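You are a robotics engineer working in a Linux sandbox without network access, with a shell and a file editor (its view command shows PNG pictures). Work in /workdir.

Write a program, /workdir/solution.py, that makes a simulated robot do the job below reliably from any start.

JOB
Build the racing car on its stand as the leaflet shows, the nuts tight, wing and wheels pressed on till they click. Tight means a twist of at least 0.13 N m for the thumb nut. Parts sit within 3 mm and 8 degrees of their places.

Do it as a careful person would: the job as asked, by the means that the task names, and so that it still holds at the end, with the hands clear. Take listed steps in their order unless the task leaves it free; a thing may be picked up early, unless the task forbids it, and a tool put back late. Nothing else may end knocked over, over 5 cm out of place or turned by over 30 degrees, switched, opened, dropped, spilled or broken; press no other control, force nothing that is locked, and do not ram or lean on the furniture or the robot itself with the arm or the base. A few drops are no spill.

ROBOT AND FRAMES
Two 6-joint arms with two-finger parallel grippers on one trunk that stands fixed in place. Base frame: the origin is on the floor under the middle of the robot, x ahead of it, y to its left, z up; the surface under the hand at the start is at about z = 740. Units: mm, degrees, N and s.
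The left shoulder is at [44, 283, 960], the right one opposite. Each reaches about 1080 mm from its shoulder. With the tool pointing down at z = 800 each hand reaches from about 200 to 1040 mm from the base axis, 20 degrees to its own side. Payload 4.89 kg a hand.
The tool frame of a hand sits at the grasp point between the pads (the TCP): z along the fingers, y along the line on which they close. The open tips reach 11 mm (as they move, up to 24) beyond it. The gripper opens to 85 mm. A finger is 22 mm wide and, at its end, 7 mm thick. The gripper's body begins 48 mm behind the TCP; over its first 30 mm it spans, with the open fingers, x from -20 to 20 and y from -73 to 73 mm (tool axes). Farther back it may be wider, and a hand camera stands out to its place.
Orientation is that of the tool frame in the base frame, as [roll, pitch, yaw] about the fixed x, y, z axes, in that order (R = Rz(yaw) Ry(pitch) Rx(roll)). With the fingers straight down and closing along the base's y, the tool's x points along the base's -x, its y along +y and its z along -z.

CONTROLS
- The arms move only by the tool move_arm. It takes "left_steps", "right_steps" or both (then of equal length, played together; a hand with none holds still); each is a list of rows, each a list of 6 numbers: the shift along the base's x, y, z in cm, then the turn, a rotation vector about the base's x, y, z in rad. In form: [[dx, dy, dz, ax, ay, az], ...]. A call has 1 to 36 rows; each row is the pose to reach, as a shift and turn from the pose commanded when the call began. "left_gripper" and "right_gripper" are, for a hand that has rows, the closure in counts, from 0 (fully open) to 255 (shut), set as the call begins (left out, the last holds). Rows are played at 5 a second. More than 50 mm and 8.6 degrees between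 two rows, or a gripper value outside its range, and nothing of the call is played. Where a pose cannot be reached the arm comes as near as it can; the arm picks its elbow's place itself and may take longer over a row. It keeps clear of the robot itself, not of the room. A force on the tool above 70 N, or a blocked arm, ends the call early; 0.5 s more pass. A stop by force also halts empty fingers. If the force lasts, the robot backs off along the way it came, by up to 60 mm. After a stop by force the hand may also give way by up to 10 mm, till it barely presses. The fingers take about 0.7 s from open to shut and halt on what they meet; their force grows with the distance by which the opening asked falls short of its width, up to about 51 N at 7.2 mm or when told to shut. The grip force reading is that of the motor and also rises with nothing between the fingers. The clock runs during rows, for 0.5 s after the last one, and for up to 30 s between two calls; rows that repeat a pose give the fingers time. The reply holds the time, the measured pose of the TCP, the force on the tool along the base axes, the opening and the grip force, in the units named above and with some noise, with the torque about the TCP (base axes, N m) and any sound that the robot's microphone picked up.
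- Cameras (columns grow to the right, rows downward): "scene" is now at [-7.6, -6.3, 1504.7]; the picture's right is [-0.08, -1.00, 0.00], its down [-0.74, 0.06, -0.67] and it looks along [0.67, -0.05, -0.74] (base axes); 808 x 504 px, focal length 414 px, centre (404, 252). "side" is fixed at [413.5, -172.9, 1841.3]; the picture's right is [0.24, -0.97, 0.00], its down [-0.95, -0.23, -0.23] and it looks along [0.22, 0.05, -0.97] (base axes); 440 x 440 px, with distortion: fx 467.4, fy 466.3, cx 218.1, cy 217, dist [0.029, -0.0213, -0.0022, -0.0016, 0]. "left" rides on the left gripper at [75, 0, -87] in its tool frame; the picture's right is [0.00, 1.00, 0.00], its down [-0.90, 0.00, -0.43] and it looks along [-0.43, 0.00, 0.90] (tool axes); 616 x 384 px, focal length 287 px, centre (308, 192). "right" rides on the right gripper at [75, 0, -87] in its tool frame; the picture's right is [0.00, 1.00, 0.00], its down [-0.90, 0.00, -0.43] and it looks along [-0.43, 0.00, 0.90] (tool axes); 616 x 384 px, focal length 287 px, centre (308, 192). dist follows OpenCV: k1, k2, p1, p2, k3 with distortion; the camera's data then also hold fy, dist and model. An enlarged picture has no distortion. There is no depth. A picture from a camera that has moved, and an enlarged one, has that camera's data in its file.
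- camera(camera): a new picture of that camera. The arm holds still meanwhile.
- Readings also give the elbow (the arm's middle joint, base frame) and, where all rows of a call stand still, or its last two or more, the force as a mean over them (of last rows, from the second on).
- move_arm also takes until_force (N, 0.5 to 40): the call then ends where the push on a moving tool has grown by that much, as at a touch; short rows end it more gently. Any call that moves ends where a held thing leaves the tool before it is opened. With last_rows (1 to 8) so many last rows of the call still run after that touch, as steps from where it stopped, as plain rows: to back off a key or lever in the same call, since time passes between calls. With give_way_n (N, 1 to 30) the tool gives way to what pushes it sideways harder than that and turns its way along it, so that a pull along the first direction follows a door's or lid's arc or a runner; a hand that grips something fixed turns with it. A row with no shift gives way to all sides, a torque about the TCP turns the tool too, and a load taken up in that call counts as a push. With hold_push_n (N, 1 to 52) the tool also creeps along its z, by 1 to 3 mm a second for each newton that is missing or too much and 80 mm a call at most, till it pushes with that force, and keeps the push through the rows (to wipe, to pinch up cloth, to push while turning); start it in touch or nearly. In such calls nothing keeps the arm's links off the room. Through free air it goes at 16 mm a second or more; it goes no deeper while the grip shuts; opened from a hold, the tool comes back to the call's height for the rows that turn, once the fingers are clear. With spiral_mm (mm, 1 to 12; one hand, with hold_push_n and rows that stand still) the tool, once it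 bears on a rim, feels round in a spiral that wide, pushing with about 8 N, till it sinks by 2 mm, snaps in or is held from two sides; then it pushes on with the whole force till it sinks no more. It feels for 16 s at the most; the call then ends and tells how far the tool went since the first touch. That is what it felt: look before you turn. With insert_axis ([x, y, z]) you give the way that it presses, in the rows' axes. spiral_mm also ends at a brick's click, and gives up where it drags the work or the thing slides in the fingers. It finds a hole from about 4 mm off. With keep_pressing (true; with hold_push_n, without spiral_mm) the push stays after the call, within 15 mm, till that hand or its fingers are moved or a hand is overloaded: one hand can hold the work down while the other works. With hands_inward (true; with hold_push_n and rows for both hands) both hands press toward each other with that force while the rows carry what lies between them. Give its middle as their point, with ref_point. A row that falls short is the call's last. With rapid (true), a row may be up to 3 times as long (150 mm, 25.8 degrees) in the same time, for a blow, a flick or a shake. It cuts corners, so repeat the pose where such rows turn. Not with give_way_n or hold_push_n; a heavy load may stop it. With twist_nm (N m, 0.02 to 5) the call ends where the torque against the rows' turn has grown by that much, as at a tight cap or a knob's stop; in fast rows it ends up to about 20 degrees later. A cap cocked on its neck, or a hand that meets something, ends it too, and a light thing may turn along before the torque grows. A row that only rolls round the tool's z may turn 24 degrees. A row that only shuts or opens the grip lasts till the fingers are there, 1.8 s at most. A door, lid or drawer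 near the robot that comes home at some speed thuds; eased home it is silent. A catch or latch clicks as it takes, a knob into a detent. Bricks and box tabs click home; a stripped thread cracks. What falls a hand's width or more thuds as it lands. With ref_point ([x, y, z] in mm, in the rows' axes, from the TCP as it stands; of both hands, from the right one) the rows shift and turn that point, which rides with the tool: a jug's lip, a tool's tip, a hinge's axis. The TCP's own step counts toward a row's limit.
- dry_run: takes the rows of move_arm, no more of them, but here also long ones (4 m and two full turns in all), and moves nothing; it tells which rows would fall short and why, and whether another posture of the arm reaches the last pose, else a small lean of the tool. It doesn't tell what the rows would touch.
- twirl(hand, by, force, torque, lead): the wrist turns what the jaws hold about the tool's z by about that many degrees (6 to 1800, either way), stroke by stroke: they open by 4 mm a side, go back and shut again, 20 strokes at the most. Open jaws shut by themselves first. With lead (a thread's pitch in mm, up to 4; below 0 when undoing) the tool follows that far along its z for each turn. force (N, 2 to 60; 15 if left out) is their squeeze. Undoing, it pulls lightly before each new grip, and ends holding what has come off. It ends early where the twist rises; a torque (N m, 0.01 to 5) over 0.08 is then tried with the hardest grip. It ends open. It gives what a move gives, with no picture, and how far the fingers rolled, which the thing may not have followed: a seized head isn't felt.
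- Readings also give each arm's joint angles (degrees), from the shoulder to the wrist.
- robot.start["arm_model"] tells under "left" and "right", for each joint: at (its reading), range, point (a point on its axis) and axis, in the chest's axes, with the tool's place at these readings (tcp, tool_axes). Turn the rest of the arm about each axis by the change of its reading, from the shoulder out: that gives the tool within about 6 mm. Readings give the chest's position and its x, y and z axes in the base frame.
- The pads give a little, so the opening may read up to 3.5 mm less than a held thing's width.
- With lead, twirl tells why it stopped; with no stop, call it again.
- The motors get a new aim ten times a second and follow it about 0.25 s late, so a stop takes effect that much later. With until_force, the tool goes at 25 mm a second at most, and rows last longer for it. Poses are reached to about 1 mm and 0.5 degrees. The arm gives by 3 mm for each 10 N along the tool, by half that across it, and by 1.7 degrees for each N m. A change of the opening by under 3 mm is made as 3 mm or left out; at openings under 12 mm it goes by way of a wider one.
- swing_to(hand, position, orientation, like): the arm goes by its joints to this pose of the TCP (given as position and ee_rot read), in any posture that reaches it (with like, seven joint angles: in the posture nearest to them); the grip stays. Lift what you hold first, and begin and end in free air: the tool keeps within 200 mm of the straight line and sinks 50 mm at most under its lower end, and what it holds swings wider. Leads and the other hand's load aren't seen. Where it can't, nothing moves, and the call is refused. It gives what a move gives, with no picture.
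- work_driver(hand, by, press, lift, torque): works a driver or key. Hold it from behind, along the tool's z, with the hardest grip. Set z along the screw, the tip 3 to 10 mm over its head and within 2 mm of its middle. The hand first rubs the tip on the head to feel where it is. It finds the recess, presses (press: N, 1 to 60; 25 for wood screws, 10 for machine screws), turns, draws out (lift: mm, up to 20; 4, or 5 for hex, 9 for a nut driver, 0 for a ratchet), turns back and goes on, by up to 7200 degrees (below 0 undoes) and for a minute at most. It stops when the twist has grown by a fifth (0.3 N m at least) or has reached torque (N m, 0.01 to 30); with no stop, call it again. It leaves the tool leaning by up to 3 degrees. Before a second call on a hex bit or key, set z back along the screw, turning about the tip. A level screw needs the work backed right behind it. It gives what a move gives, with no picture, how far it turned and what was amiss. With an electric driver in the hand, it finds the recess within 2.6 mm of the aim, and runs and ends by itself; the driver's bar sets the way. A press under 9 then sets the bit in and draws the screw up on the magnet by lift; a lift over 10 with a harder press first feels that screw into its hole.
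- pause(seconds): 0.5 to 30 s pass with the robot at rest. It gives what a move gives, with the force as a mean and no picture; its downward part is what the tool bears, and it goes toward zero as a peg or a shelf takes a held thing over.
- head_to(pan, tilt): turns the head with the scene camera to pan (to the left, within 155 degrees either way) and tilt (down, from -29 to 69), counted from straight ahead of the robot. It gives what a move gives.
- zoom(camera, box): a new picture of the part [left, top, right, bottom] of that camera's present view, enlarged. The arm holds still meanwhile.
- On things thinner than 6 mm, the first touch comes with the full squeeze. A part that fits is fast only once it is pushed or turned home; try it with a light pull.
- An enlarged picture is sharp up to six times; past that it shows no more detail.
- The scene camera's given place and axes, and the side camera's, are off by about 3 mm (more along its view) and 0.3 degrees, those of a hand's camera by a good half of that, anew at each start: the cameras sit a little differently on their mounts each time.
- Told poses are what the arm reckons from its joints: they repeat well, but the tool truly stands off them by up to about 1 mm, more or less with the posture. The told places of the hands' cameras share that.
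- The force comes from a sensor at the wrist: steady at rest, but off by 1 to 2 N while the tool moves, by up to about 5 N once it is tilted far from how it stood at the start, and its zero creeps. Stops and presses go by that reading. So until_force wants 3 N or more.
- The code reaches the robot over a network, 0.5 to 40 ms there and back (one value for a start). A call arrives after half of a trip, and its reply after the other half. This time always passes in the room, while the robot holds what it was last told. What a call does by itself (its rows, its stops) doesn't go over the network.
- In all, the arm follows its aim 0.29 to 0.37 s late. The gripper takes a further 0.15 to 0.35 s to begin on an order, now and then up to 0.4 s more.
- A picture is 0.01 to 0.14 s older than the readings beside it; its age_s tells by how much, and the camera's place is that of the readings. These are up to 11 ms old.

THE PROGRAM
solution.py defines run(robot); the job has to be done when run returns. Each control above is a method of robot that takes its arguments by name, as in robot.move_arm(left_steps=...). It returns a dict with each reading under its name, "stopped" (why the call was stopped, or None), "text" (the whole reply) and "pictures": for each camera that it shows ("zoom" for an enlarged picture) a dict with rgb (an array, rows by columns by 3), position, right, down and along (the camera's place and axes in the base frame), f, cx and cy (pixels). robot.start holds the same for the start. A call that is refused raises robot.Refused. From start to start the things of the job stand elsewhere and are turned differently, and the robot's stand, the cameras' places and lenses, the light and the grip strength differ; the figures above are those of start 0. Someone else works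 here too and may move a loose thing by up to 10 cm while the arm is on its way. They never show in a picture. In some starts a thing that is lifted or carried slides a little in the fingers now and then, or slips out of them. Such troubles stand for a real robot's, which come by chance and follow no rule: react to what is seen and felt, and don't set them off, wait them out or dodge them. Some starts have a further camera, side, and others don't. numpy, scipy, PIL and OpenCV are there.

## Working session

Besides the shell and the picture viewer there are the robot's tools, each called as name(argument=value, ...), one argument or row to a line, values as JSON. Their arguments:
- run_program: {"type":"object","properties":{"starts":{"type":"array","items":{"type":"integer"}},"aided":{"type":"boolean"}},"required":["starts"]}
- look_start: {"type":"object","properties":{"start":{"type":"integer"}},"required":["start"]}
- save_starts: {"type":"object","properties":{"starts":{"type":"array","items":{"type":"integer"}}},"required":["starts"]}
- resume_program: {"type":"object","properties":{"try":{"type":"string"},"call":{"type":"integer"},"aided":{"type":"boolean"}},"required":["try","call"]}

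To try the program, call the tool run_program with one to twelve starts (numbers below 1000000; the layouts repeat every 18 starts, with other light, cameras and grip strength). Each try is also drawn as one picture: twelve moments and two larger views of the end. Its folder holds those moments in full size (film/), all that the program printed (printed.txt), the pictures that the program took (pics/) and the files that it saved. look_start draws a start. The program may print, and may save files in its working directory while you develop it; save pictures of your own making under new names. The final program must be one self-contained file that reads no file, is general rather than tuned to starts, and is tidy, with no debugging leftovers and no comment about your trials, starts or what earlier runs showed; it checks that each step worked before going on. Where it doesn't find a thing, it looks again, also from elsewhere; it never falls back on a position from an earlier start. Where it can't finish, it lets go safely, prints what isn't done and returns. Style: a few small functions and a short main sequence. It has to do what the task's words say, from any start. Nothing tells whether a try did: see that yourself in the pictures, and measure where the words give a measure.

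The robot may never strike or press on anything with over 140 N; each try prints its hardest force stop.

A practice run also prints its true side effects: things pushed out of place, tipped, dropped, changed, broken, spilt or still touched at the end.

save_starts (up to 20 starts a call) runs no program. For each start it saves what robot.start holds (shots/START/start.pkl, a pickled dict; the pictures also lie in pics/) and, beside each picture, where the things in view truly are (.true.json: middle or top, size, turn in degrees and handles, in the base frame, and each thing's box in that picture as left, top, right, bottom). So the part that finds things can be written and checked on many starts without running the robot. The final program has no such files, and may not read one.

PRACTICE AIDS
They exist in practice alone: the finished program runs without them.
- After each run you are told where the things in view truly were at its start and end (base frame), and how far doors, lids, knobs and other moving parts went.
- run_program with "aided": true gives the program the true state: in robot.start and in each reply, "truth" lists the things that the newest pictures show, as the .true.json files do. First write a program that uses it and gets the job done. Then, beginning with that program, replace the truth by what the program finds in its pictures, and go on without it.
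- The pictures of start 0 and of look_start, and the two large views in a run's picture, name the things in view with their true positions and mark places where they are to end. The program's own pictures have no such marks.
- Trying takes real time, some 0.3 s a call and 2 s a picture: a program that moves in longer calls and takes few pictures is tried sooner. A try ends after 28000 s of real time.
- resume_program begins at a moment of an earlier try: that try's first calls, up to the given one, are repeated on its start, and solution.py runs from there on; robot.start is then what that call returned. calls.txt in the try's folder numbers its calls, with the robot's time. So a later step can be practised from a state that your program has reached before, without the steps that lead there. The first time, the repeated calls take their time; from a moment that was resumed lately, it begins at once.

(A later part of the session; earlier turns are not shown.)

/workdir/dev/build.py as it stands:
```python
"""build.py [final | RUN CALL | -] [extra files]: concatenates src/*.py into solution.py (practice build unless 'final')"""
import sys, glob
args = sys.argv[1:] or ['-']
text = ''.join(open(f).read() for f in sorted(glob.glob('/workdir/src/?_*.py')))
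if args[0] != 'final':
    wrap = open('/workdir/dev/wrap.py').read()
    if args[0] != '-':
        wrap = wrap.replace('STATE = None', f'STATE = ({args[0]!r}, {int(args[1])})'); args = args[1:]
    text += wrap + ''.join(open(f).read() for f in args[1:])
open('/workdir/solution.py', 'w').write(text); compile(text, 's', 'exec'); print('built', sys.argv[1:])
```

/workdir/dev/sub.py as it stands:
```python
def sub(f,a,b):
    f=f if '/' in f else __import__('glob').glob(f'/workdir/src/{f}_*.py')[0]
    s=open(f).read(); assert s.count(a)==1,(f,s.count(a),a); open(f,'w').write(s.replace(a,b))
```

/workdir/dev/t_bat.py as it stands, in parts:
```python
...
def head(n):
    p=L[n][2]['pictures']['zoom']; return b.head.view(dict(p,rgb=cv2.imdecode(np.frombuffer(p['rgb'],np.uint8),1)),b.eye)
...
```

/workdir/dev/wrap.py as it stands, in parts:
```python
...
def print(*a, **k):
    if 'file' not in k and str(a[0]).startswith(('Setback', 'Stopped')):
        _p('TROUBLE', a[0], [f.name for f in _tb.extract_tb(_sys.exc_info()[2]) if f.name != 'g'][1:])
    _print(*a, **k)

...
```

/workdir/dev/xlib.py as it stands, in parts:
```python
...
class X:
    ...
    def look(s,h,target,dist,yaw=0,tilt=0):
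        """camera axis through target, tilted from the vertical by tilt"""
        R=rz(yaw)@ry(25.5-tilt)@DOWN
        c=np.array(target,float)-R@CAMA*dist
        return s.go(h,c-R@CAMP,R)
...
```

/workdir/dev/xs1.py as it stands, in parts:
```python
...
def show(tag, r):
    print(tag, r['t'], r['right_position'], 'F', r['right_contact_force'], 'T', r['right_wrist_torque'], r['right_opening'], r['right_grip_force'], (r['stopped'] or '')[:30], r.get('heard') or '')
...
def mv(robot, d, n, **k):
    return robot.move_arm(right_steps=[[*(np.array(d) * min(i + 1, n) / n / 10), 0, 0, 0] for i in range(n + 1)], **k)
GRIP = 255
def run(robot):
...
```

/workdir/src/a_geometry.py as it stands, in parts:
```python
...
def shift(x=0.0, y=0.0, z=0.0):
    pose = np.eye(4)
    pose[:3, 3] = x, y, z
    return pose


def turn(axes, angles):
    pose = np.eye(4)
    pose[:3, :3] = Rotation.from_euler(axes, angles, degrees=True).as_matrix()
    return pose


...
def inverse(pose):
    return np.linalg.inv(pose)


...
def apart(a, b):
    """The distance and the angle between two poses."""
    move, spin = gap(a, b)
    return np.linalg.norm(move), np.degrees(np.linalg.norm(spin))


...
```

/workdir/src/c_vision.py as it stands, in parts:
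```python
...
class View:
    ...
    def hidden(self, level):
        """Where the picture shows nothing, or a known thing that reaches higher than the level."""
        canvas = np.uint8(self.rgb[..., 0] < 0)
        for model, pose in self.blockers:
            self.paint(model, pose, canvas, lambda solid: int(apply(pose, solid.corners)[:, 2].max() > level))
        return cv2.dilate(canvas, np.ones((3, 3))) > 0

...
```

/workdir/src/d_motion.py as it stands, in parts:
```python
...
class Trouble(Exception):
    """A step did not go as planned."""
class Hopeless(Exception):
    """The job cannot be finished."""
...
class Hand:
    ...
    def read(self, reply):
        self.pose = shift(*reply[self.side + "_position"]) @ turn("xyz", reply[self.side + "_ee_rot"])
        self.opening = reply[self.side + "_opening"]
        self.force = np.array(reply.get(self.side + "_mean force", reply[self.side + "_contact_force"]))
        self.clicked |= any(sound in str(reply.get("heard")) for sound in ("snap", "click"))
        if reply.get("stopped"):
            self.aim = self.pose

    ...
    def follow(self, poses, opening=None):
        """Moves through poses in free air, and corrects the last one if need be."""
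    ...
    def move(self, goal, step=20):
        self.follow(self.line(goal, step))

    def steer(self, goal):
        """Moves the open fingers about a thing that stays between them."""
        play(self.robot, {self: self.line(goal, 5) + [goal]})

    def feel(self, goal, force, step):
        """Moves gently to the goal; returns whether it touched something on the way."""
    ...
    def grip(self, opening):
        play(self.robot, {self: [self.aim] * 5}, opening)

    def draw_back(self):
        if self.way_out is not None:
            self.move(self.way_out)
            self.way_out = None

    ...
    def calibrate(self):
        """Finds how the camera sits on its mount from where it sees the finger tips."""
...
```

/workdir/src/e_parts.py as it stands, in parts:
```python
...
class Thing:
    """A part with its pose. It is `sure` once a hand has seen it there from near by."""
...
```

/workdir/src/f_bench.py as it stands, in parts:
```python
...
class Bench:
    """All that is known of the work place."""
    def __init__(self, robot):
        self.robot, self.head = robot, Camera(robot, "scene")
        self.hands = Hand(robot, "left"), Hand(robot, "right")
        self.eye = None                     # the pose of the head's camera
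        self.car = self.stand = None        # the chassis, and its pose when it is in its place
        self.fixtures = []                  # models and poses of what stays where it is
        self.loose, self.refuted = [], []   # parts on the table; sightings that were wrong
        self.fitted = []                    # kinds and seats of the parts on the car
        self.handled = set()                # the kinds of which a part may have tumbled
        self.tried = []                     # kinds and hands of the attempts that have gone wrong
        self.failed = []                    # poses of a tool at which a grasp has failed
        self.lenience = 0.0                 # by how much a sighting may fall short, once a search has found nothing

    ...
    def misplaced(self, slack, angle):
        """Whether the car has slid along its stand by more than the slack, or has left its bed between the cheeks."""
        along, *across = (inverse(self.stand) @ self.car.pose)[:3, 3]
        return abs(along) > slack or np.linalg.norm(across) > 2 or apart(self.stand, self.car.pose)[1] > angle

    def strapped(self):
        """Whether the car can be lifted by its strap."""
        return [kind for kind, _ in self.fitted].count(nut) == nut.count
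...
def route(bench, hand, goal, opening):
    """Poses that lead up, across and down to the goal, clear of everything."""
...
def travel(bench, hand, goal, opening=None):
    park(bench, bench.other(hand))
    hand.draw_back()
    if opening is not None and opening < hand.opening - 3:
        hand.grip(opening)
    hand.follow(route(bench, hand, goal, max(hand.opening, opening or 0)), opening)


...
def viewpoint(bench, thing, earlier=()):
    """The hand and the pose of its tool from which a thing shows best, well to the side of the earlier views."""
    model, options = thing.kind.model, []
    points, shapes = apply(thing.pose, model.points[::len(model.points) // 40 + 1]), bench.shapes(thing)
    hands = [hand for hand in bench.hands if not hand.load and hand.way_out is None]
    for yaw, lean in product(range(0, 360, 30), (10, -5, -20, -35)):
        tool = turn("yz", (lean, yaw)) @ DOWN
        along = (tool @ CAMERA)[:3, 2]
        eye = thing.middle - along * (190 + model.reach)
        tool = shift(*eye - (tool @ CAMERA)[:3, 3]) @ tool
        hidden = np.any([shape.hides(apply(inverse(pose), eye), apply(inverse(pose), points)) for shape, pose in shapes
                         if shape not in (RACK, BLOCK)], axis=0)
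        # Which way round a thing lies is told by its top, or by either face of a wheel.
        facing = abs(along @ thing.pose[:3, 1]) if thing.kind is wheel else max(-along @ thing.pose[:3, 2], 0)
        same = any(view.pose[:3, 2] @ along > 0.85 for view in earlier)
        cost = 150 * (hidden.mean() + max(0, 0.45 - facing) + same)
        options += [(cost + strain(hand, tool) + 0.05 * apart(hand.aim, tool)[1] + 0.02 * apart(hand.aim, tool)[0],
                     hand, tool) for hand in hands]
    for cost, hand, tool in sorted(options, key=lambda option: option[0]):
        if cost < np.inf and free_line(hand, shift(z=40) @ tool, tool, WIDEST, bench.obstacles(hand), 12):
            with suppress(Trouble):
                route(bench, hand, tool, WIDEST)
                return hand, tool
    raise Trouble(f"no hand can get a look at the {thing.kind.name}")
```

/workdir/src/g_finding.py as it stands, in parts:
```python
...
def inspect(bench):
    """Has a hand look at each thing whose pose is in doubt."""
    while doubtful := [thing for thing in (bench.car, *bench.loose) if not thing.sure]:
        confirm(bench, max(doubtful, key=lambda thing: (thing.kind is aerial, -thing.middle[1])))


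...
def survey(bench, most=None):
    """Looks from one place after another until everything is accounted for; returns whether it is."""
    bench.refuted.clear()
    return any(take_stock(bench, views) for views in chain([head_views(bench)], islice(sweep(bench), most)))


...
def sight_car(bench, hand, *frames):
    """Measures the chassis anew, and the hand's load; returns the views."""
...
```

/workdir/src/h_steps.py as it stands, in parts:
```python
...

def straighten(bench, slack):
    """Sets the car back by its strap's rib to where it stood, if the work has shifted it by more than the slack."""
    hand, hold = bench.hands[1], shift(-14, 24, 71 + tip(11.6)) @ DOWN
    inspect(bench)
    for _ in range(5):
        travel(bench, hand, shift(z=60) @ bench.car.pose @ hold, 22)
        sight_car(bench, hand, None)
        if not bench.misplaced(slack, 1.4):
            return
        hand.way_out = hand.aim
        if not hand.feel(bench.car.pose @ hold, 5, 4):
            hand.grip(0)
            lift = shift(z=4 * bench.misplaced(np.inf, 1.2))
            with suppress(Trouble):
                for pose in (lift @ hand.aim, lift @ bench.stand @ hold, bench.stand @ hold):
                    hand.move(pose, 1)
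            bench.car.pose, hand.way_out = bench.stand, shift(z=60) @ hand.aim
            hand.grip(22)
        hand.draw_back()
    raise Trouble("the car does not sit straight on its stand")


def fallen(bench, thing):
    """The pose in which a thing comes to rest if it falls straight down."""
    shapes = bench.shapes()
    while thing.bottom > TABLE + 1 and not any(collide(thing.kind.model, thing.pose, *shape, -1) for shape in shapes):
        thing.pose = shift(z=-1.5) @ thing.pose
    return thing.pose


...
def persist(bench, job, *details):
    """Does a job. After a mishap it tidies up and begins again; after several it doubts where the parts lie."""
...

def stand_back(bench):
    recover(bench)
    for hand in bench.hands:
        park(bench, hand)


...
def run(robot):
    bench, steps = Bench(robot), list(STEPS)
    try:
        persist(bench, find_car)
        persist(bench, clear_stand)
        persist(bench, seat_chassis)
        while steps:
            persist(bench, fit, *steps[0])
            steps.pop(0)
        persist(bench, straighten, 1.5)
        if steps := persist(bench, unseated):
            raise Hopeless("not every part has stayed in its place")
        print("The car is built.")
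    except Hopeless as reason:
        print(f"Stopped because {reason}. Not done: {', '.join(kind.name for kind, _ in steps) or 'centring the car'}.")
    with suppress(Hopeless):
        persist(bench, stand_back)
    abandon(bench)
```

resume_program(
  try="071_start145",
  call=517,
  aided=true,
)

```text
start 145: the program ran to its end; ended at 1291 s after 55 calls; force stops 0; side effects: none; picture: runs/074_start145/film.png
truly, at the start (base frame, mm): car battery middle [729.0, 117.0, 751.0], turned 114.0 degrees; finned controller middle [469.0, -42.0, 751.0], turned 171.0 degrees; small receiver middle [475.0, 13.0, 749.0], turned -53.0 degrees; steering servo middle [365.0, -286.0, 757.0], turned -121.0 degrees; car motor middle [612.0, 143.0, 753.0], turned -6.0 degrees; battery strap middle [753.0, -17.0, 747.0], turned -178.0 degrees; front bumper middle [581.0, -292.0, 748.0], turned -180.0 degrees; aerial tube middle [581.0, -188.0, 808.0], turned -80.0 degrees; racing wheel middle [449.0, 274.0, 776.0], turned 5.0 degrees; racing wheel middle [454.0, 206.0, 776.0], turned -175.0 degrees; racing wheel middle [533.0, 281.0, 776.0], turned 5.0 degrees; racing wheel middle [538.0, 213.0, 776.0], turned -175.0 degrees; thumb nut middle [541.0, 48.0, 746.0], turned 21.0 degrees; thumb nut middle [687.0, -115.0, 746.0], turned 106.0 degrees; rear wing middle [710.0, -199.0, 750.0], turned -98.0 degrees; car chassis middle [613.0, 10.0, 811.0], turned -90.0 degrees
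truly, at the end (base frame, mm): car battery middle [602.0, 35.0, 794.0], turned 91.0 degrees; finned controller middle [644.0, -14.0, 794.0], turned -89.0 degrees; small receiver middle [604.0, -15.0, 792.0], turned -90.0 degrees; steering servo middle [557.0, -15.0, 800.0], turned -90.0 degrees; car motor middle [686.0, 11.0, 798.0], turned 90.0 degrees; battery strap middle [601.0, 35.0, 812.0], turned 90.0 degrees; front bumper middle [581.0, -292.0, 748.0], turned -180.0 degrees; aerial tube middle [685.0, -26.0, 843.0], turned -73.0 degrees; racing wheel middle [449.0, 274.0, 776.0], turned 5.0 degrees; racing wheel middle [454.0, 206.0, 776.0], turned -175.0 degrees; racing wheel middle [533.0, 281.0, 776.0], turned 5.0 degrees; racing wheel middle [538.0, 213.0, 776.0], turned -175.0 degrees; thumb nut middle [543.0, 34.0, 815.0], turned -6.0 degrees; thumb nut middle [661.0, 35.0, 815.0], turned 129.0 degrees; rear wing middle [746.0, 11.0, 840.0], turned -90.0 degrees; car chassis middle [612.0, 10.0, 810.0], turned -90.0 degrees
36.1] F [0.0, -0.7, -0.2] T [0.07, 0.0, -0.01] 21.7 0.1  
    strap [601.  34. 812.] 90.0 0 {'servo': [-44.0, -49.0, -12.0], 'receiver': [3.0, -49.0, -20.0], 'controller': [43.0, -49.0, -18.0]} -90.0 0
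0 grip 1220.3 [602.3, 34.4, 836.1] F [-0.6, -0.7, 2.8] T [-0.01, 0.43, 0.09] 12.1 46.6  
    strap [601.  34. 812.] 90.0 0 {'servo': [-44.0, -49.0, -12.0], 'receiver': [3.0, -49.0, -19.0], 'controller': [43.0, -49.0, -17.0]} -90.0 0
0 drag 1222.1 [605.4, 34.2, 835.8] F [0.3, -0.9, 0.2] T [0.21, -0.18, -0.06] 12.1 47.2  
    strap [604.  34. 812.] 90.0 0 {'servo': [-44.0, -49.0, -12.0], 'receiver': [4.0, -49.0, -19.0], 'controller': [43.0, -49.0, -17.0]} -90.0 0
0 open 1224.2 [605.4, 34.1, 835.8] F [-0.1, -0.5, 0.0] T [0.07, -0.04, -0.01] 21.7 0.0  
    strap [604.  34. 812.] 90.0 0 {'servo': [-44.0, -49.0, -12.0], 'receiver': [3.0, -49.0, -20.0], 'controller': [43.0, -49.0, -18.0]} -90.0 0
1 grip 1226.5 [605.4, 34.1, 835.8] F [-1.5, -1.1, -1.2] T [0.09, -0.2, -0.08] 12.1 47.1  
    strap [604.  34. 812.] 90.0 0 {'servo': [-44.0, -49.0, -12.0], 'receiver': [3.0, -49.0, -19.0], 'controller': [43.0, -49.0, -17.0]} -90.0 0
1 drag 1228.3 [602.6, 34.1, 836.0] F [1.0, -1.0, -0.3] T [0.31, -0.15, -0.02] 12.1 46.8  
    strap [601.  34. 812.] 90.0 0 {'servo': [-44.0, -49.0, -12.0], 'receiver': [4.0, -49.0, -19.0], 'controller': [43.0, -49.0, -17.0]} -90.0 0
1 open 1230.4 [602.6, 34.1, 835.9] F [0.0, -0.7, -0.3] T [0.07, 0.0, -0.01] 21.7 0.1  
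    strap [601.  34. 812.] 91.0 0 {'servo': [-44.0, -50.0, -12.0], 'receiver': [4.0, -49.0, -20.0], 'controller': [43.0, -48.0, -18.0]} -90.0 0
2 drag 1234.2 [604.8, 34.3, 836.0] F [-1.8, -0.5, 0.7] T [-0.03, -0.23, -0.07] 12.1 46.8  
3 drag 1240.2 [602.3, 34.4, 836.1] F [-1.7, -2.1, -0.1] T [0.11, -0.23, -0.08] 12.1 46.7  
4 drag 1246.1 [604.9, 34.2, 835.9] F [0.3, -1.0, 1.0] T [0.09, 0.44, 0.06] 12.1 46.9  
5 drag 1252.0 [602.6, 34.4, 836.0] F [0.5, -0.8, -0.8] T [0.19, -0.19, -0.07] 12.1 46.6  
6 drag 1258.2 [604.7, 34.5, 835.7] F [-0.7, -0.3, -0.6] T [0.12, -0.32, -0.05] 12.1 46.8  
7 drag 1264.3 [602.4, 34.6, 835.7] F [-1.0, -1.9, -0.3] T [0.22, -0.01, -0.05] 12.1 46.0  
8 drag 1270.4 [604.6, 34.4, 835.9] F [-1.5, -1.7, 0.1] T [0.15, -0.28, -0.09] 12.1 46.7  
9 drag 1276.4 [602.6, 34.3, 836.1] F [1.7, -0.9, -0.9] T [0.25, -0.03, 0.01] 12.1 46.8  
10 drag 1282.5 [605.1, 34.3, 835.9] F [0.1, -1.9, -0.4] T [0.29, -0.43, -0.07] 12.1 46.7  
11 drag 1289.0 [602.5, 34.5, 835.9] F [-0.2, -0.9, 2.0] T [0.13, 0.47, 0.05] 12.1 46.8
```

```bash
cd /workdir/dev && python3 - <<'EOF'
s=open('xs1.py').read(); s=s[:s.index('GRIP = 255')]+'''
def buzz(robot, tag):
    T = np.array([(r := robot.pause(seconds=0.5))['right_wrist_torque'] for _ in range(6)])
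    print(tag, 'buzz', T.std(0).round(2), r['right_position'], 'F', r['right_mean force'], r['right_opening'], r['right_grip_force'])
def st(robot):
    T = {t['name'].split()[-1]: t for t in robot.camera(camera='right')['truth']}; print('    strap', T['strap']['centre'], T['strap']['yaw'], T['strap']['tilt'])
def run(robot):
    mv(robot, (0, 0, -60), 16, until_force=5); buzz(robot, 'open')
    for g in (221, 224, 230, 255):
        mv(robot, (0, 0, 0), 4, right_gripper=g); buzz(robot, f'grip {g}'); mv(robot, (0, 0, 0), 4, right_gripper=189)
    mv(robot, (0, 0, 60), 4)
    robot.move_arm(right_steps=[[0, 0, 0, 0, 0, np.pi / 2 * min(i + 1, 12) / 12] for i in range(14)], right_gripper=int(255 * (1 - 52 / 85.2)))
    show('down', mv(robot, (0, 0, -63), 16, until_force=5)); buzz(robot, 'fork'); st(robot)
    for d in (7, -14, 14, -12):
        show(f'push {d}', mv(robot, (d, 0, 0), abs(d), until_force=9)); buzz(robot, 'pushed'); st(robot)
    mv(robot, (4, 0, 0), 3)
    for g in (129, 255):
        mv(robot, (0, 0, 0), 4, right_gripper=g); buzz(robot, f'end grip {g}'); mv(robot, (0, 0, 4), 4); buzz(robot, 'lifted'); st(robot); mv(robot, (0, 0, -4), 4); mv(robot, (0, 0, 0), 4, right_gripper=99); st(robot)
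'''
open('xs2.py','w').write(s); open('../solution.py','w').write(s)
EOF
```

```text
(no output)
```

resume_program(
  try="071_start145",
  call=517,
  aided=true,
)

```text
start 145: the program ran to its end; ended at 1361 s after 118 calls; force stops 0; side effects: none; picture: runs/075_start145/film.png
truly, at the start (base frame, mm): car battery middle [729.0, 117.0, 751.0], turned 114.0 degrees; finned controller middle [469.0, -42.0, 751.0], turned 171.0 degrees; small receiver middle [475.0, 13.0, 749.0], turned -53.0 degrees; steering servo middle [365.0, -286.0, 757.0], turned -121.0 degrees; car motor middle [612.0, 143.0, 753.0], turned -6.0 degrees; battery strap middle [753.0, -17.0, 747.0], turned -178.0 degrees; front bumper middle [581.0, -292.0, 748.0], turned -180.0 degrees; aerial tube middle [581.0, -188.0, 808.0], turned -80.0 degrees; racing wheel middle [449.0, 274.0, 776.0], turned 5.0 degrees; racing wheel middle [454.0, 206.0, 776.0], turned -175.0 degrees; racing wheel middle [533.0, 281.0, 776.0], turned 5.0 degrees; racing wheel middle [538.0, 213.0, 776.0], turned -175.0 degrees; thumb nut middle [541.0, 48.0, 746.0], turned 21.0 degrees; thumb nut middle [687.0, -115.0, 746.0], turned 106.0 degrees; rear wing middle [710.0, -199.0, 750.0], turned -98.0 degrees; car chassis middle [613.0, 10.0, 811.0], turned -90.0 degrees
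truly, at the end (base frame, mm): car battery middle [602.0, 35.0, 794.0], turned 91.0 degrees; finned controller middle [645.0, -14.0, 794.0], turned -89.0 degrees; small receiver middle [605.0, -15.0, 792.0], turned -89.0 degrees; steering servo middle [558.0, -15.0, 800.0], turned -90.0 degrees; car motor middle [687.0, 11.0, 798.0], turned 90.0 degrees; battery strap middle [601.0, 34.0, 812.0], turned 91.0 degrees; front bumper middle [581.0, -292.0, 748.0], turned -180.0 degrees; aerial tube middle [686.0, -26.0, 843.0], turned -73.0 degrees; racing wheel middle [449.0, 274.0, 776.0], turned 5.0 degrees; racing wheel middle [454.0, 206.0, 776.0], turned -175.0 degrees; racing wheel middle [533.0, 281.0, 776.0], turned 5.0 degrees; racing wheel middle [538.0, 213.0, 776.0], turned -175.0 degrees; thumb nut middle [543.0, 33.0, 815.0], turned -5.0 degrees; thumb nut middle [661.0, 35.0, 815.0], turned 130.0 degrees; rear wing middle [747.0, 12.0, 840.0], turned -89.0 degrees; car chassis middle [613.0, 10.0, 810.0], turned -89.0 degrees
open buzz [0.02 0.02 0.  ] [602.3, 34.3, 836.6] F [-0.07, -1.09, -0.72] 21.7 0.0
grip 221 buzz [0.01 0.02 0.01] [602.3, 34.2, 836.5] F [0.23, -1.63, -0.23] 12.1 1.2
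grip 224 buzz [0.03 0.15 0.02] [602.2, 34.2, 836.5] F [0.24, -1.46, 0.2] 12.1 17.9
grip 230 buzz [0.03 0.22 0.03] [602.2, 34.3, 836.5] F [0.1, -1.39, 0.18] 12.1 20.6
grip 255 buzz [0.08 0.06 0.03] [602.1, 34.3, 836.5] F [-0.76, -0.7, -0.24] 12.1 47.6
down 1275.1 [602.0, 34.2, 833.1] F [-0.2, -0.9, -0.7] T [0.11, -0.03, -0.02] 51.5 0.0  
fork buzz [0.01 0.01 0.  ] [602.0, 34.2, 833.2] F [-0.53, -0.74, -0.61] 51.5 0.0
    strap [601.0, 34.0, 812.0] 90.0 0
push 7 1283.6 [608.8, 34.2, 833.1] F [-3.1, -1.0, -0.6] T [0.18, -0.13, -0.03] 52.1 1.4  
pushed buzz [0.02 0.03 0.  ] [608.8, 34.2, 833.1] F [-2.65, -1.09, -0.84] 52.1 1.1
    strap [605.0, 34.0, 812.0] 90.0 0
push -14 1293.4 [595.2, 33.9, 833.2] F [2.6, -0.5, -0.4] T [0.04, -0.04, -0.02] 52.1 0.8  
pushed buzz [0.02 0.02 0.01] [595.1, 33.9, 833.3] F [1.98, -1.13, -0.79] 52.1 0.9
    strap [599.0, 34.0, 812.0] 91.0 0
push 14 1303.3 [608.6, 34.4, 833.6] F [-2.2, -0.3, 0.3] T [0.06, -0.02, -0.03] 52.1 0.6  
pushed buzz [0.02 0.03 0.01] [608.7, 34.4, 833.6] F [-1.55, -0.44, 0.22] 52.1 1.1
    strap [605.0, 34.0, 812.0] 90.0 0
push -12 1312.7 [597.8, 34.3, 833.5] F [3.0, 0.5, -0.5] T [0.07, 0.05, 0.0] 52.1 1.3  
pushed buzz [0.03 0.02 0.  ] [597.7, 34.2, 833.5] F [2.31, 0.66, -0.42] 52.1 0.5
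    strap [602.0, 34.0, 812.0] 91.0 0
end grip 129 buzz [0.1  0.16 0.07] [601.5, 34.2, 833.8] F [-0.13, -0.42, -0.14] 44.0 16.9
lifted buzz [0.02 0.02 0.01] [601.2, 34.3, 834.8] F [-0.03, -1.66, -7.7] 44.0 17.0
    strap [601.0, 34.0, 814.0] 91.0 1
    strap [601.0, 34.0, 812.0] 91.0 0
end grip 255 buzz [0.1  0.32 0.04] [601.4, 34.2, 833.6] F [-0.96, -1.31, 2.18] 44.0 46.9
lifted buzz [0.03 0.03 0.01] [601.4, 34.2, 834.8] F [0.51, -1.3, -7.9] 44.0 47.0
    strap [601.0, 34.0, 814.0] 91.0 1
    strap [601.0, 34.0, 812.0] 91.0 0
```

```bash
cd /workdir/dev; grep -h "  car " ../runs/06[6-8]_*/log.txt | sed -E 's/.*\[([^]]*)\] .*/\1/' | python3 -c "
import sys,numpy as np
A=np.array([[float(x) for x in l.split()] for l in sys.stdin]); A=A[np.abs(A[:,0])<40]
for n,v in (('across',np.hypot(A[:,1],A[:,2])),('tilt',np.hypot(A[:,3],A[:,4])),('yaw',abs(A[:,5]))): print(n,len(v),np.percentile(v,[50,90,97,99,99.7,100]).round(2))"
cat > /tmp/ed.py <<'EOF'
from sub import sub
import re
s=open('/workdir/src/h_steps.py').read()
old=s[s.index('def straighten(bench, slack):'):s.index('def fallen(')]
sub('h', old, '''def lift_back(bench, hand, hold):
    """Grips the strap's rib and lifts the car back into its bed between the cheeks."""
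    hand.way_out = hand.aim
    if not hand.feel(bench.car.pose @ hold, 5, 4):
        hand.grip(0)
        with suppress(Trouble):
            for pose in (shift(z=4) @ hand.aim, shift(z=4) @ bench.stand @ hold, bench.stand @ hold):
                hand.move(pose, 1)
        bench.car.pose, hand.way_out = bench.stand, shift(z=60) @ hand.aim
        hand.grip(22)
    hand.draw_back()


def push_back(bench, hand):
    """Slides the car back along its bed with the strap's rib loose between the fingers, as a grip makes it rattle."""
    fork = bench.car.pose @ shift(-14, 24, 71 + tip(52)) @ turn("z", 90) @ DOWN
    slid = (inverse(bench.stand) @ bench.car.pose)[0, 3]
    travel(bench, hand, shift(z=60) @ fork, 52)
    hand.way_out = hand.aim
    if not hand.feel(fork, 5, 4):
        way = -np.sign(slid) * bench.stand[:3, 0]
        hand.feel(shift(*(abs(slid) + 4.3) * way) @ fork, 9, 1)
        hand.steer(shift(*-3 * way) @ hand.aim)
        bench.car.pose, hand.way_out = shift(*abs(slid) * way) @ bench.car.pose, shift(z=60) @ hand.aim
    hand.draw_back()


def straighten(bench, slack):
    """Sets the car back to where it stood, if the work has shifted it by more than the slack."""
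    hand, hold = bench.hands[1], shift(-14, 24, 71 + tip(11.6)) @ DOWN
    inspect(bench)
    for spare in np.linspace(0, 1, 6):
        travel(bench, hand, shift(z=60) @ bench.car.pose @ hold, 22)
        sight_car(bench, hand, None)
        if not bench.misplaced(slack + spare, 1.4):
            return
        if bench.misplaced(np.inf, 1.4):
            lift_back(bench, hand, hold)
        else:
            push_back(bench, hand)
    raise Trouble("the car does not sit straight on its stand")


''')
sub('f', '''        along, *across = (inverse(self.stand) @ self.car.pose)[:3, 3]
        return abs(along) > slack or np.linalg.norm(across) > 2 or apart(self.stand, self.car.pose)[1] > angle
''', '''        along, *across = (inverse(self.stand) @ self.car.pose)[:3, 3]
        # It has some play to turn there.
        spin = np.degrees(gap(self.stand, self.car.pose)[1]) * (1, 1, 0.65)
        return abs(along) > slack or np.linalg.norm(across) > 2 or np.linalg.norm(spin) > angle
''')
sub('f', '''    hand.follow(route(bench, hand, goal, max(hand.opening, opening or 0)), opening)
''', '''    bench.failed.append(goal)
    hand.follow(route(bench, hand, goal, max(hand.opening, opening or 0)), opening)
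    bench.failed.pop()
''')
sub('f', '''# poses of a tool at which a grasp has failed''', '''# poses of a tool that were not reached, or at which a grasp has failed''')
sub('f', '''        cost = 150 * (hidden.mean() + max(0, 0.45 - facing) + same)
''', '''        barred = any(apart(tool, other)[0] < 80 for other in bench.failed)
        cost = 150 * (hidden.mean() + max(0, 0.45 - facing) + same + barred)
''')
s=open('/workdir/src/h_steps.py').read()
old=s[s.index('        while steps:\n'):s.index('        print("The car is built.")')]
sub('h', old, '''        build(bench, steps)
''')
sub('h', '''def stand_back(bench):
''', '''def build(bench, steps):
    """Works a list of steps off. A part that has come out of its seat by then is fitted again, if it lifts freely."""
    for _ in range(3):
        while steps:
            persist(bench, fit, *steps[0])
            steps.pop(0)
        persist(bench, straighten, 1.5)
        steps += persist(bench, unseated)
        if not steps:
            return
        kinds = {kind for kind, _ in steps}
        if not kinds <= {controller, receiver, servo, motor, aerial}:
            break
        bench.fitted = [(kind, seat) for kind, seat in bench.fitted if kind not in kinds]
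    raise Hopeless("not every part has stayed in its place")


def stand_back(bench):
''')
EOF
PYTHONPATH=.:$PYTHONPATH python3 /tmp/ed.py
cat > xrefit.py <<'EOF'

def _run(robot):
    st = dict(robot.pause(seconds=0.5)); st['pictures'] = {}
    for c in ('scene', 'left', 'right'): st['pictures'][c] = robot.camera(camera=c)['pictures'][c]
    robot.start = st
    bench = Bench(robot); h = bench.hands[1]
    h.grip(22); h.move(shift(z=150) @ h.aim)
    told = bench.head.first
    bench.eye = shift(*told["position"]); bench.eye[:3, :3] = Rotation.from_matrix(np.c_[told["right"], told["down"], told["along"]]).as_matrix()
    for hand in bench.hands[::-1]:
        travel(bench, hand, shift(600, 10, 990) @ DOWN, WIDEST); hand.look(None); hand.calibrate()
    bench.stand = shift(617.6, 10, 740.2); bench.car = Thing(chassis, bench.stand, True)
    bench.fixtures = [(STAND, bench.stand), (LEAFLET, bench.stand), (BACKDROP, bench.stand), (BLOCK, shift(581, -188, 748))]
    bench.fitted = list(STEPS[:10]); steps = list(STEPS[10:])
    sight_car(bench, hand, None)
    try:
        persist(bench, straighten, 1.2)
        survey(bench)
        build(bench, steps); print('built')
    except Hopeless as e: print('Stopped', e, [k.name for k, _ in steps])
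    persist(bench, stand_back)
EOF
cd ..; python3 dev/build.py - dev/xrefit.py
```

```text
across 747 [0.5  1.05 1.57 1.86 1.96 2.25]
tilt 747 [0.02 0.05 0.06 0.08 0.11 0.99]
yaw 747 [0.36 0.88 0.98 1.02 1.06 1.14]
built ['-', 'dev/xrefit.py']
```

resume_program(
  try="071_start145",
  call=523,
  aided=true,
)

```text
start 145: the program ran to its end; ended at 2079 s after 476 calls; force stops 0; side effects: none; picture: runs/076_start145/film.png
truly, at the start (base frame, mm): car battery middle [729.0, 117.0, 751.0], turned 114.0 degrees; finned controller middle [469.0, -42.0, 751.0], turned 171.0 degrees; small receiver middle [475.0, 13.0, 749.0], turned -53.0 degrees; steering servo middle [365.0, -286.0, 757.0], turned -121.0 degrees; car motor middle [612.0, 143.0, 753.0], turned -6.0 degrees; battery strap middle [753.0, -17.0, 747.0], turned -178.0 degrees; front bumper middle [581.0, -292.0, 748.0], turned -180.0 degrees; aerial tube middle [581.0, -188.0, 808.0], turned -80.0 degrees; racing wheel middle [449.0, 274.0, 776.0], turned 5.0 degrees; racing wheel middle [454.0, 206.0, 776.0], turned -175.0 degrees; racing wheel middle [533.0, 281.0, 776.0], turned 5.0 degrees; racing wheel middle [538.0, 213.0, 776.0], turned -175.0 degrees; thumb nut middle [541.0, 48.0, 746.0], turned 21.0 degrees; thumb nut middle [687.0, -115.0, 746.0], turned 106.0 degrees; rear wing middle [710.0, -199.0, 750.0], turned -98.0 degrees; car chassis middle [613.0, 10.0, 811.0], turned -90.0 degrees
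truly, at the end (base frame, mm): car battery middle [604.0, 35.0, 794.0], turned 91.0 degrees; finned controller middle [647.0, -14.0, 794.0], turned -89.0 degrees; small receiver middle [607.0, -15.0, 792.0], turned -89.0 degrees; steering servo middle [560.0, -9.0, 797.0], turned -89.0 degrees; car motor middle [689.0, 11.0, 798.0], turned 91.0 degrees; battery strap middle [603.0, 34.0, 812.0], turned 91.0 degrees; front bumper middle [491.0, 9.0, 791.0], turned -89.0 degrees; aerial tube middle [688.0, -26.0, 843.0], turned -69.0 degrees; racing wheel middle [518.0, 78.0, 796.0], turned 1.0 degrees; racing wheel middle [720.0, -57.0, 796.0], turned 1.0 degrees; racing wheel middle [718.0, 81.0, 796.0], turned 1.0 degrees; racing wheel middle [520.0, -60.0, 796.0], turned 1.0 degrees; thumb nut middle [545.0, 33.0, 815.0], turned -5.0 degrees; thumb nut middle [663.0, 35.0, 815.0], turned 130.0 degrees; rear wing middle [749.0, 12.0, 840.0], turned -89.0 degrees; propeller duct middle [545.0, -508.0, 754.0], turned -90.0 degrees
Setback: the bumper slipped out of the fingers.
Setback: the bumper slipped out of the fingers.
Setback: the fingers missed the bumper.
Setback: the wheel slipped out of the fingers.
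Setback: the servo cannot be got at.
Setback: the servo cannot be got at.
Setback: the servo cannot be got at.
Setback: the servo cannot be got at.
Setback: the servo cannot be got at.
Setback: the servo cannot be got at.
Setback: the servo cannot be got at.
Setback: the servo cannot be got at.
Stopped the servo cannot be got at ['servo']
```

```bash
cd /workdir; grep -vE "  sq |  hold |  left |spot .* \[\]" runs/076_start145/log.txt | cut -c1-190 | awk 'NR<=14 || /SEAT bumper/{p=1} {if(NR<=14||p)print}' | grep -vE "confirm wheel|last look wheel|plan wheel|picked wheel" | tail -90
```

```text
[287 1724s]   car left [ 0.83 -0.5  -0.08  0.02  0.01  0.81] 0.55
[295 1745s]   feel True goal-pose [ 0.9   1.33 -0.82] F [ 0.3 -1.3 -1.3]
[299 1750s]    ! move_arm ['heard: snap']
[307 1759s]   car left [ 0.85 -0.36 -0.24 -0.02 -0.01 -0.68] 0.53
[307 1759s] SEAT wheel True 3 0.51 [-0.3 -0.6 -1.3  0.   0.6 -0.1] true-est [-0.2  2.1  0. ] yaw -1.0 tilt 90
[307 1759s] STATE 13
[319 1780s]   car right [ 0.73 -0.18 -0.03 -0.01  0.   -0.93] 0.57
[326 1798s]   feel True goal-pose [ 0.12 -0.28 -1.08] F [-1.2  0.   0.1]
[331 1805s]    ! move_arm ['heard: snap']
[339 1815s]   car right [ 0.85 -0.09 -0.06  0.02  0.01 -0.78] 0.60
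[339 1815s]   bump 303 0.72 [0.37 0.79 0.21]
[339 1815s] SEAT wheel True 3 0.54 [-0.2 -0.6 -1.3  0.5 -3.1 -0.4] true-est [ 0.5 -0.9 -0.1] yaw -1.0 tilt 90
[339 1815s] STATE 14
[351 1836s]   car left [ 1.11  0.1  -0.11  0.    0.01 -0.31] 0.43
[351 1836s]   bump 154 0.74 [-0.09  0.39 -0.89]
[360 1857s]   feel True goal-pose [-0.24  0.06 -0.86] F [ 0.6 -1.  -0.7]
[365 1863s]    ! move_arm ['heard: snap']
[373 1874s]   car left [ 1.21  0.16  0.34 -0.    0.    0.64] 0.51
[373 1874s]   bump 291 0.70 [ 0.46  0.2  -0.13]
[373 1874s] SEAT wheel True 3 0.47 [ 0.1 -0.4 -1.7 -0.1  1.9  0.1] true-est [-0.1  1.6 -0.5] yaw 1.0 tilt 90
[373 1874s] STATE 15
[377 1883s]   car right [ 1.69  0.24  0.48 -0.01  0.01  0.8 ] 0.48
[380 1892s]   feel False goal-pose [-0.41  0.05 -0.1 ] F [ 2.6 -1.1 -1.6]
[386 1902s]   car right [ 1.16  0.3   0.18 -0.01  0.01  0.9 ] 0.49
[396 1915s]   car right [ 1.    0.14  0.06 -0.   -0.03  0.83] 0.56
[396 1915s]   bump 161 0.73 [ 0.55  0.65 -0.17]
[402 1926s] SEAT servo False 10 0.25 [ 0.6 -2.5 -3.8 -7.9 -0.9 -0.5] true-est [-1.  15.7 -2.9] yaw 91.0 tilt 103
[402 1926s] UNSEATED ['servo']
[419 1954s]   askew 0.65 [ 564.1  -16.   802.1 -102.9   -4.6    5.4] 9s
[419 1954s] confirm servo 103 True 0.60 v3 [564.1 -16.  802.1   6. ] moved [ 18.8 103.1] true-est [-0.4  0.2 -1.4] yaw 91.0 tilt 103
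[419 1954s] plan servo seat None 0.4s
[421 1969s] plan servo over None 1.6s
[421 1969s] plan servo over None 1.6s
[423 1969s] plan servo aside None 1.4s
[423 1969s] plan servo drag ('right', 0, array([  7.81, -44.32])) 0.1s
[427 1986s]   feel False goal-pose [-0.12  0.2  -1.54] F [ 0.  -0.9  2.3]
[437 2002s]   askew 0.75 [562.7 -24.6 790.4 -65.8  -0.3   0.7] 10s
[437 2002s] confirm servo 66 True 0.70 v2 [562.7 -24.6 790.4   0.7] moved [38.7 37.5] true-est [ 0.4  0.4 -0.2] yaw -89.0 tilt 66
[437 2002s] plan servo seat None 0.1s
[439 2017s] plan servo over None 1.3s
[439 2017s] plan servo over None 1.4s
[441 2017s] plan servo aside None 0.8s
[441 2017s] plan servo drag None 0.0s
[441 2017s] TROUBLE Setback: the servo cannot be got at. ['fit', 'fetch']
[441 2017s] plan servo seat None 0.1s
[442 2017s] plan servo over None 1.3s
[442 2017s] plan servo over None 1.4s
[444 2017s] plan servo aside None 0.8s
[444 2017s] plan servo drag None 0.0s
[444 2017s] TROUBLE Setback: the servo cannot be got at. ['fit', 'fetch']
[450 2033s] confirm servo 66 True 0.64 v2 [562.8 -24.4 790.4   1.4] moved [0.3 0.7] true-est [ 0.5  0.3 -0.2] yaw -89.0 tilt 66
[450 2033s] plan servo seat None 0.1s
[452 2040s] plan servo over None 1.4s
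[452 2040s] plan servo over None 1.4s
[454 2040s] plan servo aside None 0.8s
[454 2040s] plan servo drag None 0.0s
[454 2040s] TROUBLE Setback: the servo cannot be got at. ['fit', 'fetch']
[454 2040s] plan servo seat None 0.1s
[455 2040s] plan servo over None 1.4s
[455 2040s] plan servo over None 1.4s
[457 2040s] plan servo aside None 0.8s
[457 2040s] plan servo drag None 0.0s
[457 2040s] TROUBLE Setback: the servo cannot be got at. ['fit', 'fetch']
[457 2040s] plan servo seat None 0.1s
[458 2040s] plan servo over None 1.4s
[458 2040s] plan servo over None 1.4s
[460 2040s] plan servo aside None 0.8s
[460 2040s] plan servo drag None 0.0s
[460 2040s] TROUBLE Setback: the servo cannot be got at. ['fit', 'fetch']
[466 2061s] confirm servo 66 True 0.70 v2 [562.7 -24.4 790.4   1.1] moved [0.1 0.3] true-est [ 0.5  0.2 -0.2] yaw -89.0 tilt 66
[466 2061s] plan servo seat None 0.1s
[468 2068s] plan servo over None 1.4s
[468 2068s] plan servo over None 1.4s
[470 2068s] plan servo aside None 0.8s
[470 2068s] plan servo drag None 0.0s
[470 2068s] TROUBLE Setback: the servo cannot be got at. ['fit', 'fetch']
[470 2068s] plan servo seat None 0.1s
[471 2068s] plan servo over None 1.4s
[471 2068s] plan servo over None 1.5s
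[473 2068s] plan servo aside None 0.8s
[473 2068s] plan servo drag None 0.0s
[473 2068s] TROUBLE Setback: the servo cannot be got at. ['fit', 'fetch']
[473 2068s] plan servo seat None 0.1s
[474 2068s] plan servo over None 1.4s
[474 2068s] plan servo over None 1.4s
[476 2068s] plan servo aside None 0.8s
[476 2068s] plan servo drag None 0.0s
[476 2068s] TROUBLE Setback: the servo cannot be got at. ['fit', 'fetch']
[476 2068s] TROUBLE Stopped ['build', 'persist']
[476 2068s] END real 898 cpu 118
```

```bash
cd /workdir; head -14 runs/076_start145/log.txt | cut -c1-150; for f in runs/0{47,51,57,66,67,68}_*/log.txt; do case $f in *start56*) continue;; esac; if ! grep -q "picked chassis" $f; then echo -n "$(basename $(dirname $f)) $(grep -m1 '\] car \[' $f | sed -E 's/.*car \[ *([0-9.]+).*/\1/') : "; grep -B2 "SEAT" $f | grep "  car " | head -6 | sed -E 's/.*car (.)[a-z]* \[ *([-0-9.]+).*/\1\2/' | tr '\n' ' '; echo; fi; done; echo; grep -h "SEAT strap" runs/0{45,47,51}_*/log.txt | sed -E 's/.*true-est//' | tr '\n' ';'
```

```text
[33 1265s]   car left [-2.52 -3.04  1.46 -1.84 -0.11 -0.15] 0.55
[38 1276s]   car right [-2.99 -3.39  1.63 -1.87  0.18 -0.18] 0.60
[48 1294s]   car right [-0.17 -2.73  1.06 -1.82  0.15 -0.16] 0.59
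[58 1311s]   car right [-0.58 -3.36  0.75 -2.02 -0.13  0.08] 0.59
[68 1329s]   car right [ 0.24 -0.27 -0.09 -0.01  0.02 -0.07] 0.55
[73 1333s] spot wheel [[540.0, 208.0, 776.0, 5.0], [456.0, 202.0, 776.0, 5.0], [534.0, 276.0, 776.0, -174.0], [450.0, 269.0, 776.0, -174.0]] 6.7s
[73 1333s] spot bumper [[584.0, -295.0, 740.0, 90.0]] 3.3s
[76 1347s] confirm bumper 0 True 0.87 v1 [ 581.2 -292.3  740.    90.4] moved [3.4 0.3] true-est [-0.2  0.3 -0.2] yaw -180.0 tilt 0
[80 1354s] confirm wheel 0 True 0.64 v1 [454.4 206.2 776.    4.7] moved [4.9 0.6] true-est [-0.4 -0.2  0. ] yaw -175.0 tilt 90
[83 1356s] confirm wheel 0 True 0.63 v1 [537.8 213.  776.    3.8] moved [4.9 1.4] true-est [0.2 0.  0. ] yaw -175.0 tilt 90
[86 1360s] confirm wheel 0 True 0.63 v1 [ 448.7  274.1  776.  -177.9] moved [5.4 3.6] true-est [ 0.3 -0.1  0. ] yaw 5.0 tilt 90
[89 1362s] confirm wheel 0 True 0.63 v1 [ 532.6  281.   776.  -178. ] moved [5.3 4. ] true-est [ 0.4 -0.   0. ] yaw 5.0 tilt 90
[89 1362s] plan bumper seat ('right', 0, 0, array([ -0. , -45.5,  12. ]), array([490.,  10., 783.,  -0.])) 0.7s
[94 1373s] last look bumper True 0.86 [0.4 0. ] true-est [ 0.   0.6 -0.2] yaw -180.0 tilt 0
051_start75 617.5 : r-0.16 r-0.21 r-0.77 r-0.02 l-1.1 l-0.98 
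051_start80 618.3 : l-1.03 l-1.27 l-1.7 l-1.36 l-1.37 l-1.83 
057_start115 667.1 : r-1. r-1.12 r-1.94 r-1.77 l-1.16 l-1.24 
057_start116 618. : l-1.61 l-1.32 l-1.81 l-1.75 l-1.77 l-1.91 
057_start117 718.3 : r-0.62 r-0.64 r-0.99 r-1.05 l-1.19 l-0.83 
066_start121 667.6 : l-1.18 r-0.47 r-0.72 r-0.38 l-1.47 l-1.44 
066_start122 717.6 : r-0.36 r-0.37 r-0.47 r-0.51 l-0.59 l-0.6 
067_start124 617.1 : r-1.35 r-1.2 r-1.3 l-1.1 l-1.24 l-1.18 
067_start125 667.5 : r-0.37 r-0.11 r-0.12 l0.53 l0.3 l0.01 
067_start129 617.7 : r-0.04 r-0.39 r-0.82 r-0.11 l-0.09 r-1.49 
068_start133 667.2 : r-0.12 r-0.48 r-0.23 r-0.21 l0.15 l0.24 
068_start134 617.5 : l-0.18 l-0.39 l-0.6 l-0.73 l-0.97 l-0.86 
068_start143 667.2 : r-0.16 r-0.15 r-0.03 l-0.19 l-0.21 l-0.43 

 [-0.6  0.2 -0.6] yaw -90.0 tilt 0; [-1.  -0.5 -1.7] yaw -90.0 tilt 0; [-0.1 -0.1 -0.7] yaw 90.0 tilt 0; [ 0.1  0.8 -1.2] yaw 90.0 tilt 0; [-0.2 -0.7 -0.6] yaw -90.0 tilt 0; [-0.5 -0.5 -0.6] yaw -90.0 tilt 0; [-0.9  0.1 -0.9] yaw -89.0 tilt 0; [-0.3  0.  -1.1] yaw -90.0 tilt 0; [ 0.7  0.6 -0.4] yaw 90.0 tilt 0; [ 0.2 -0.1 -0.6] yaw 90.0 tilt 0; [-0.   0.4 -0.5] yaw 90.0 tilt 0; [ 0.1  0.1 -1.3] yaw 91.0 tilt 0; [ 0.4  0.8 -0.2] yaw -90.0 tilt 0; [-0.5 -0.8 -0.8] yaw -90.0 tilt 0;
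```

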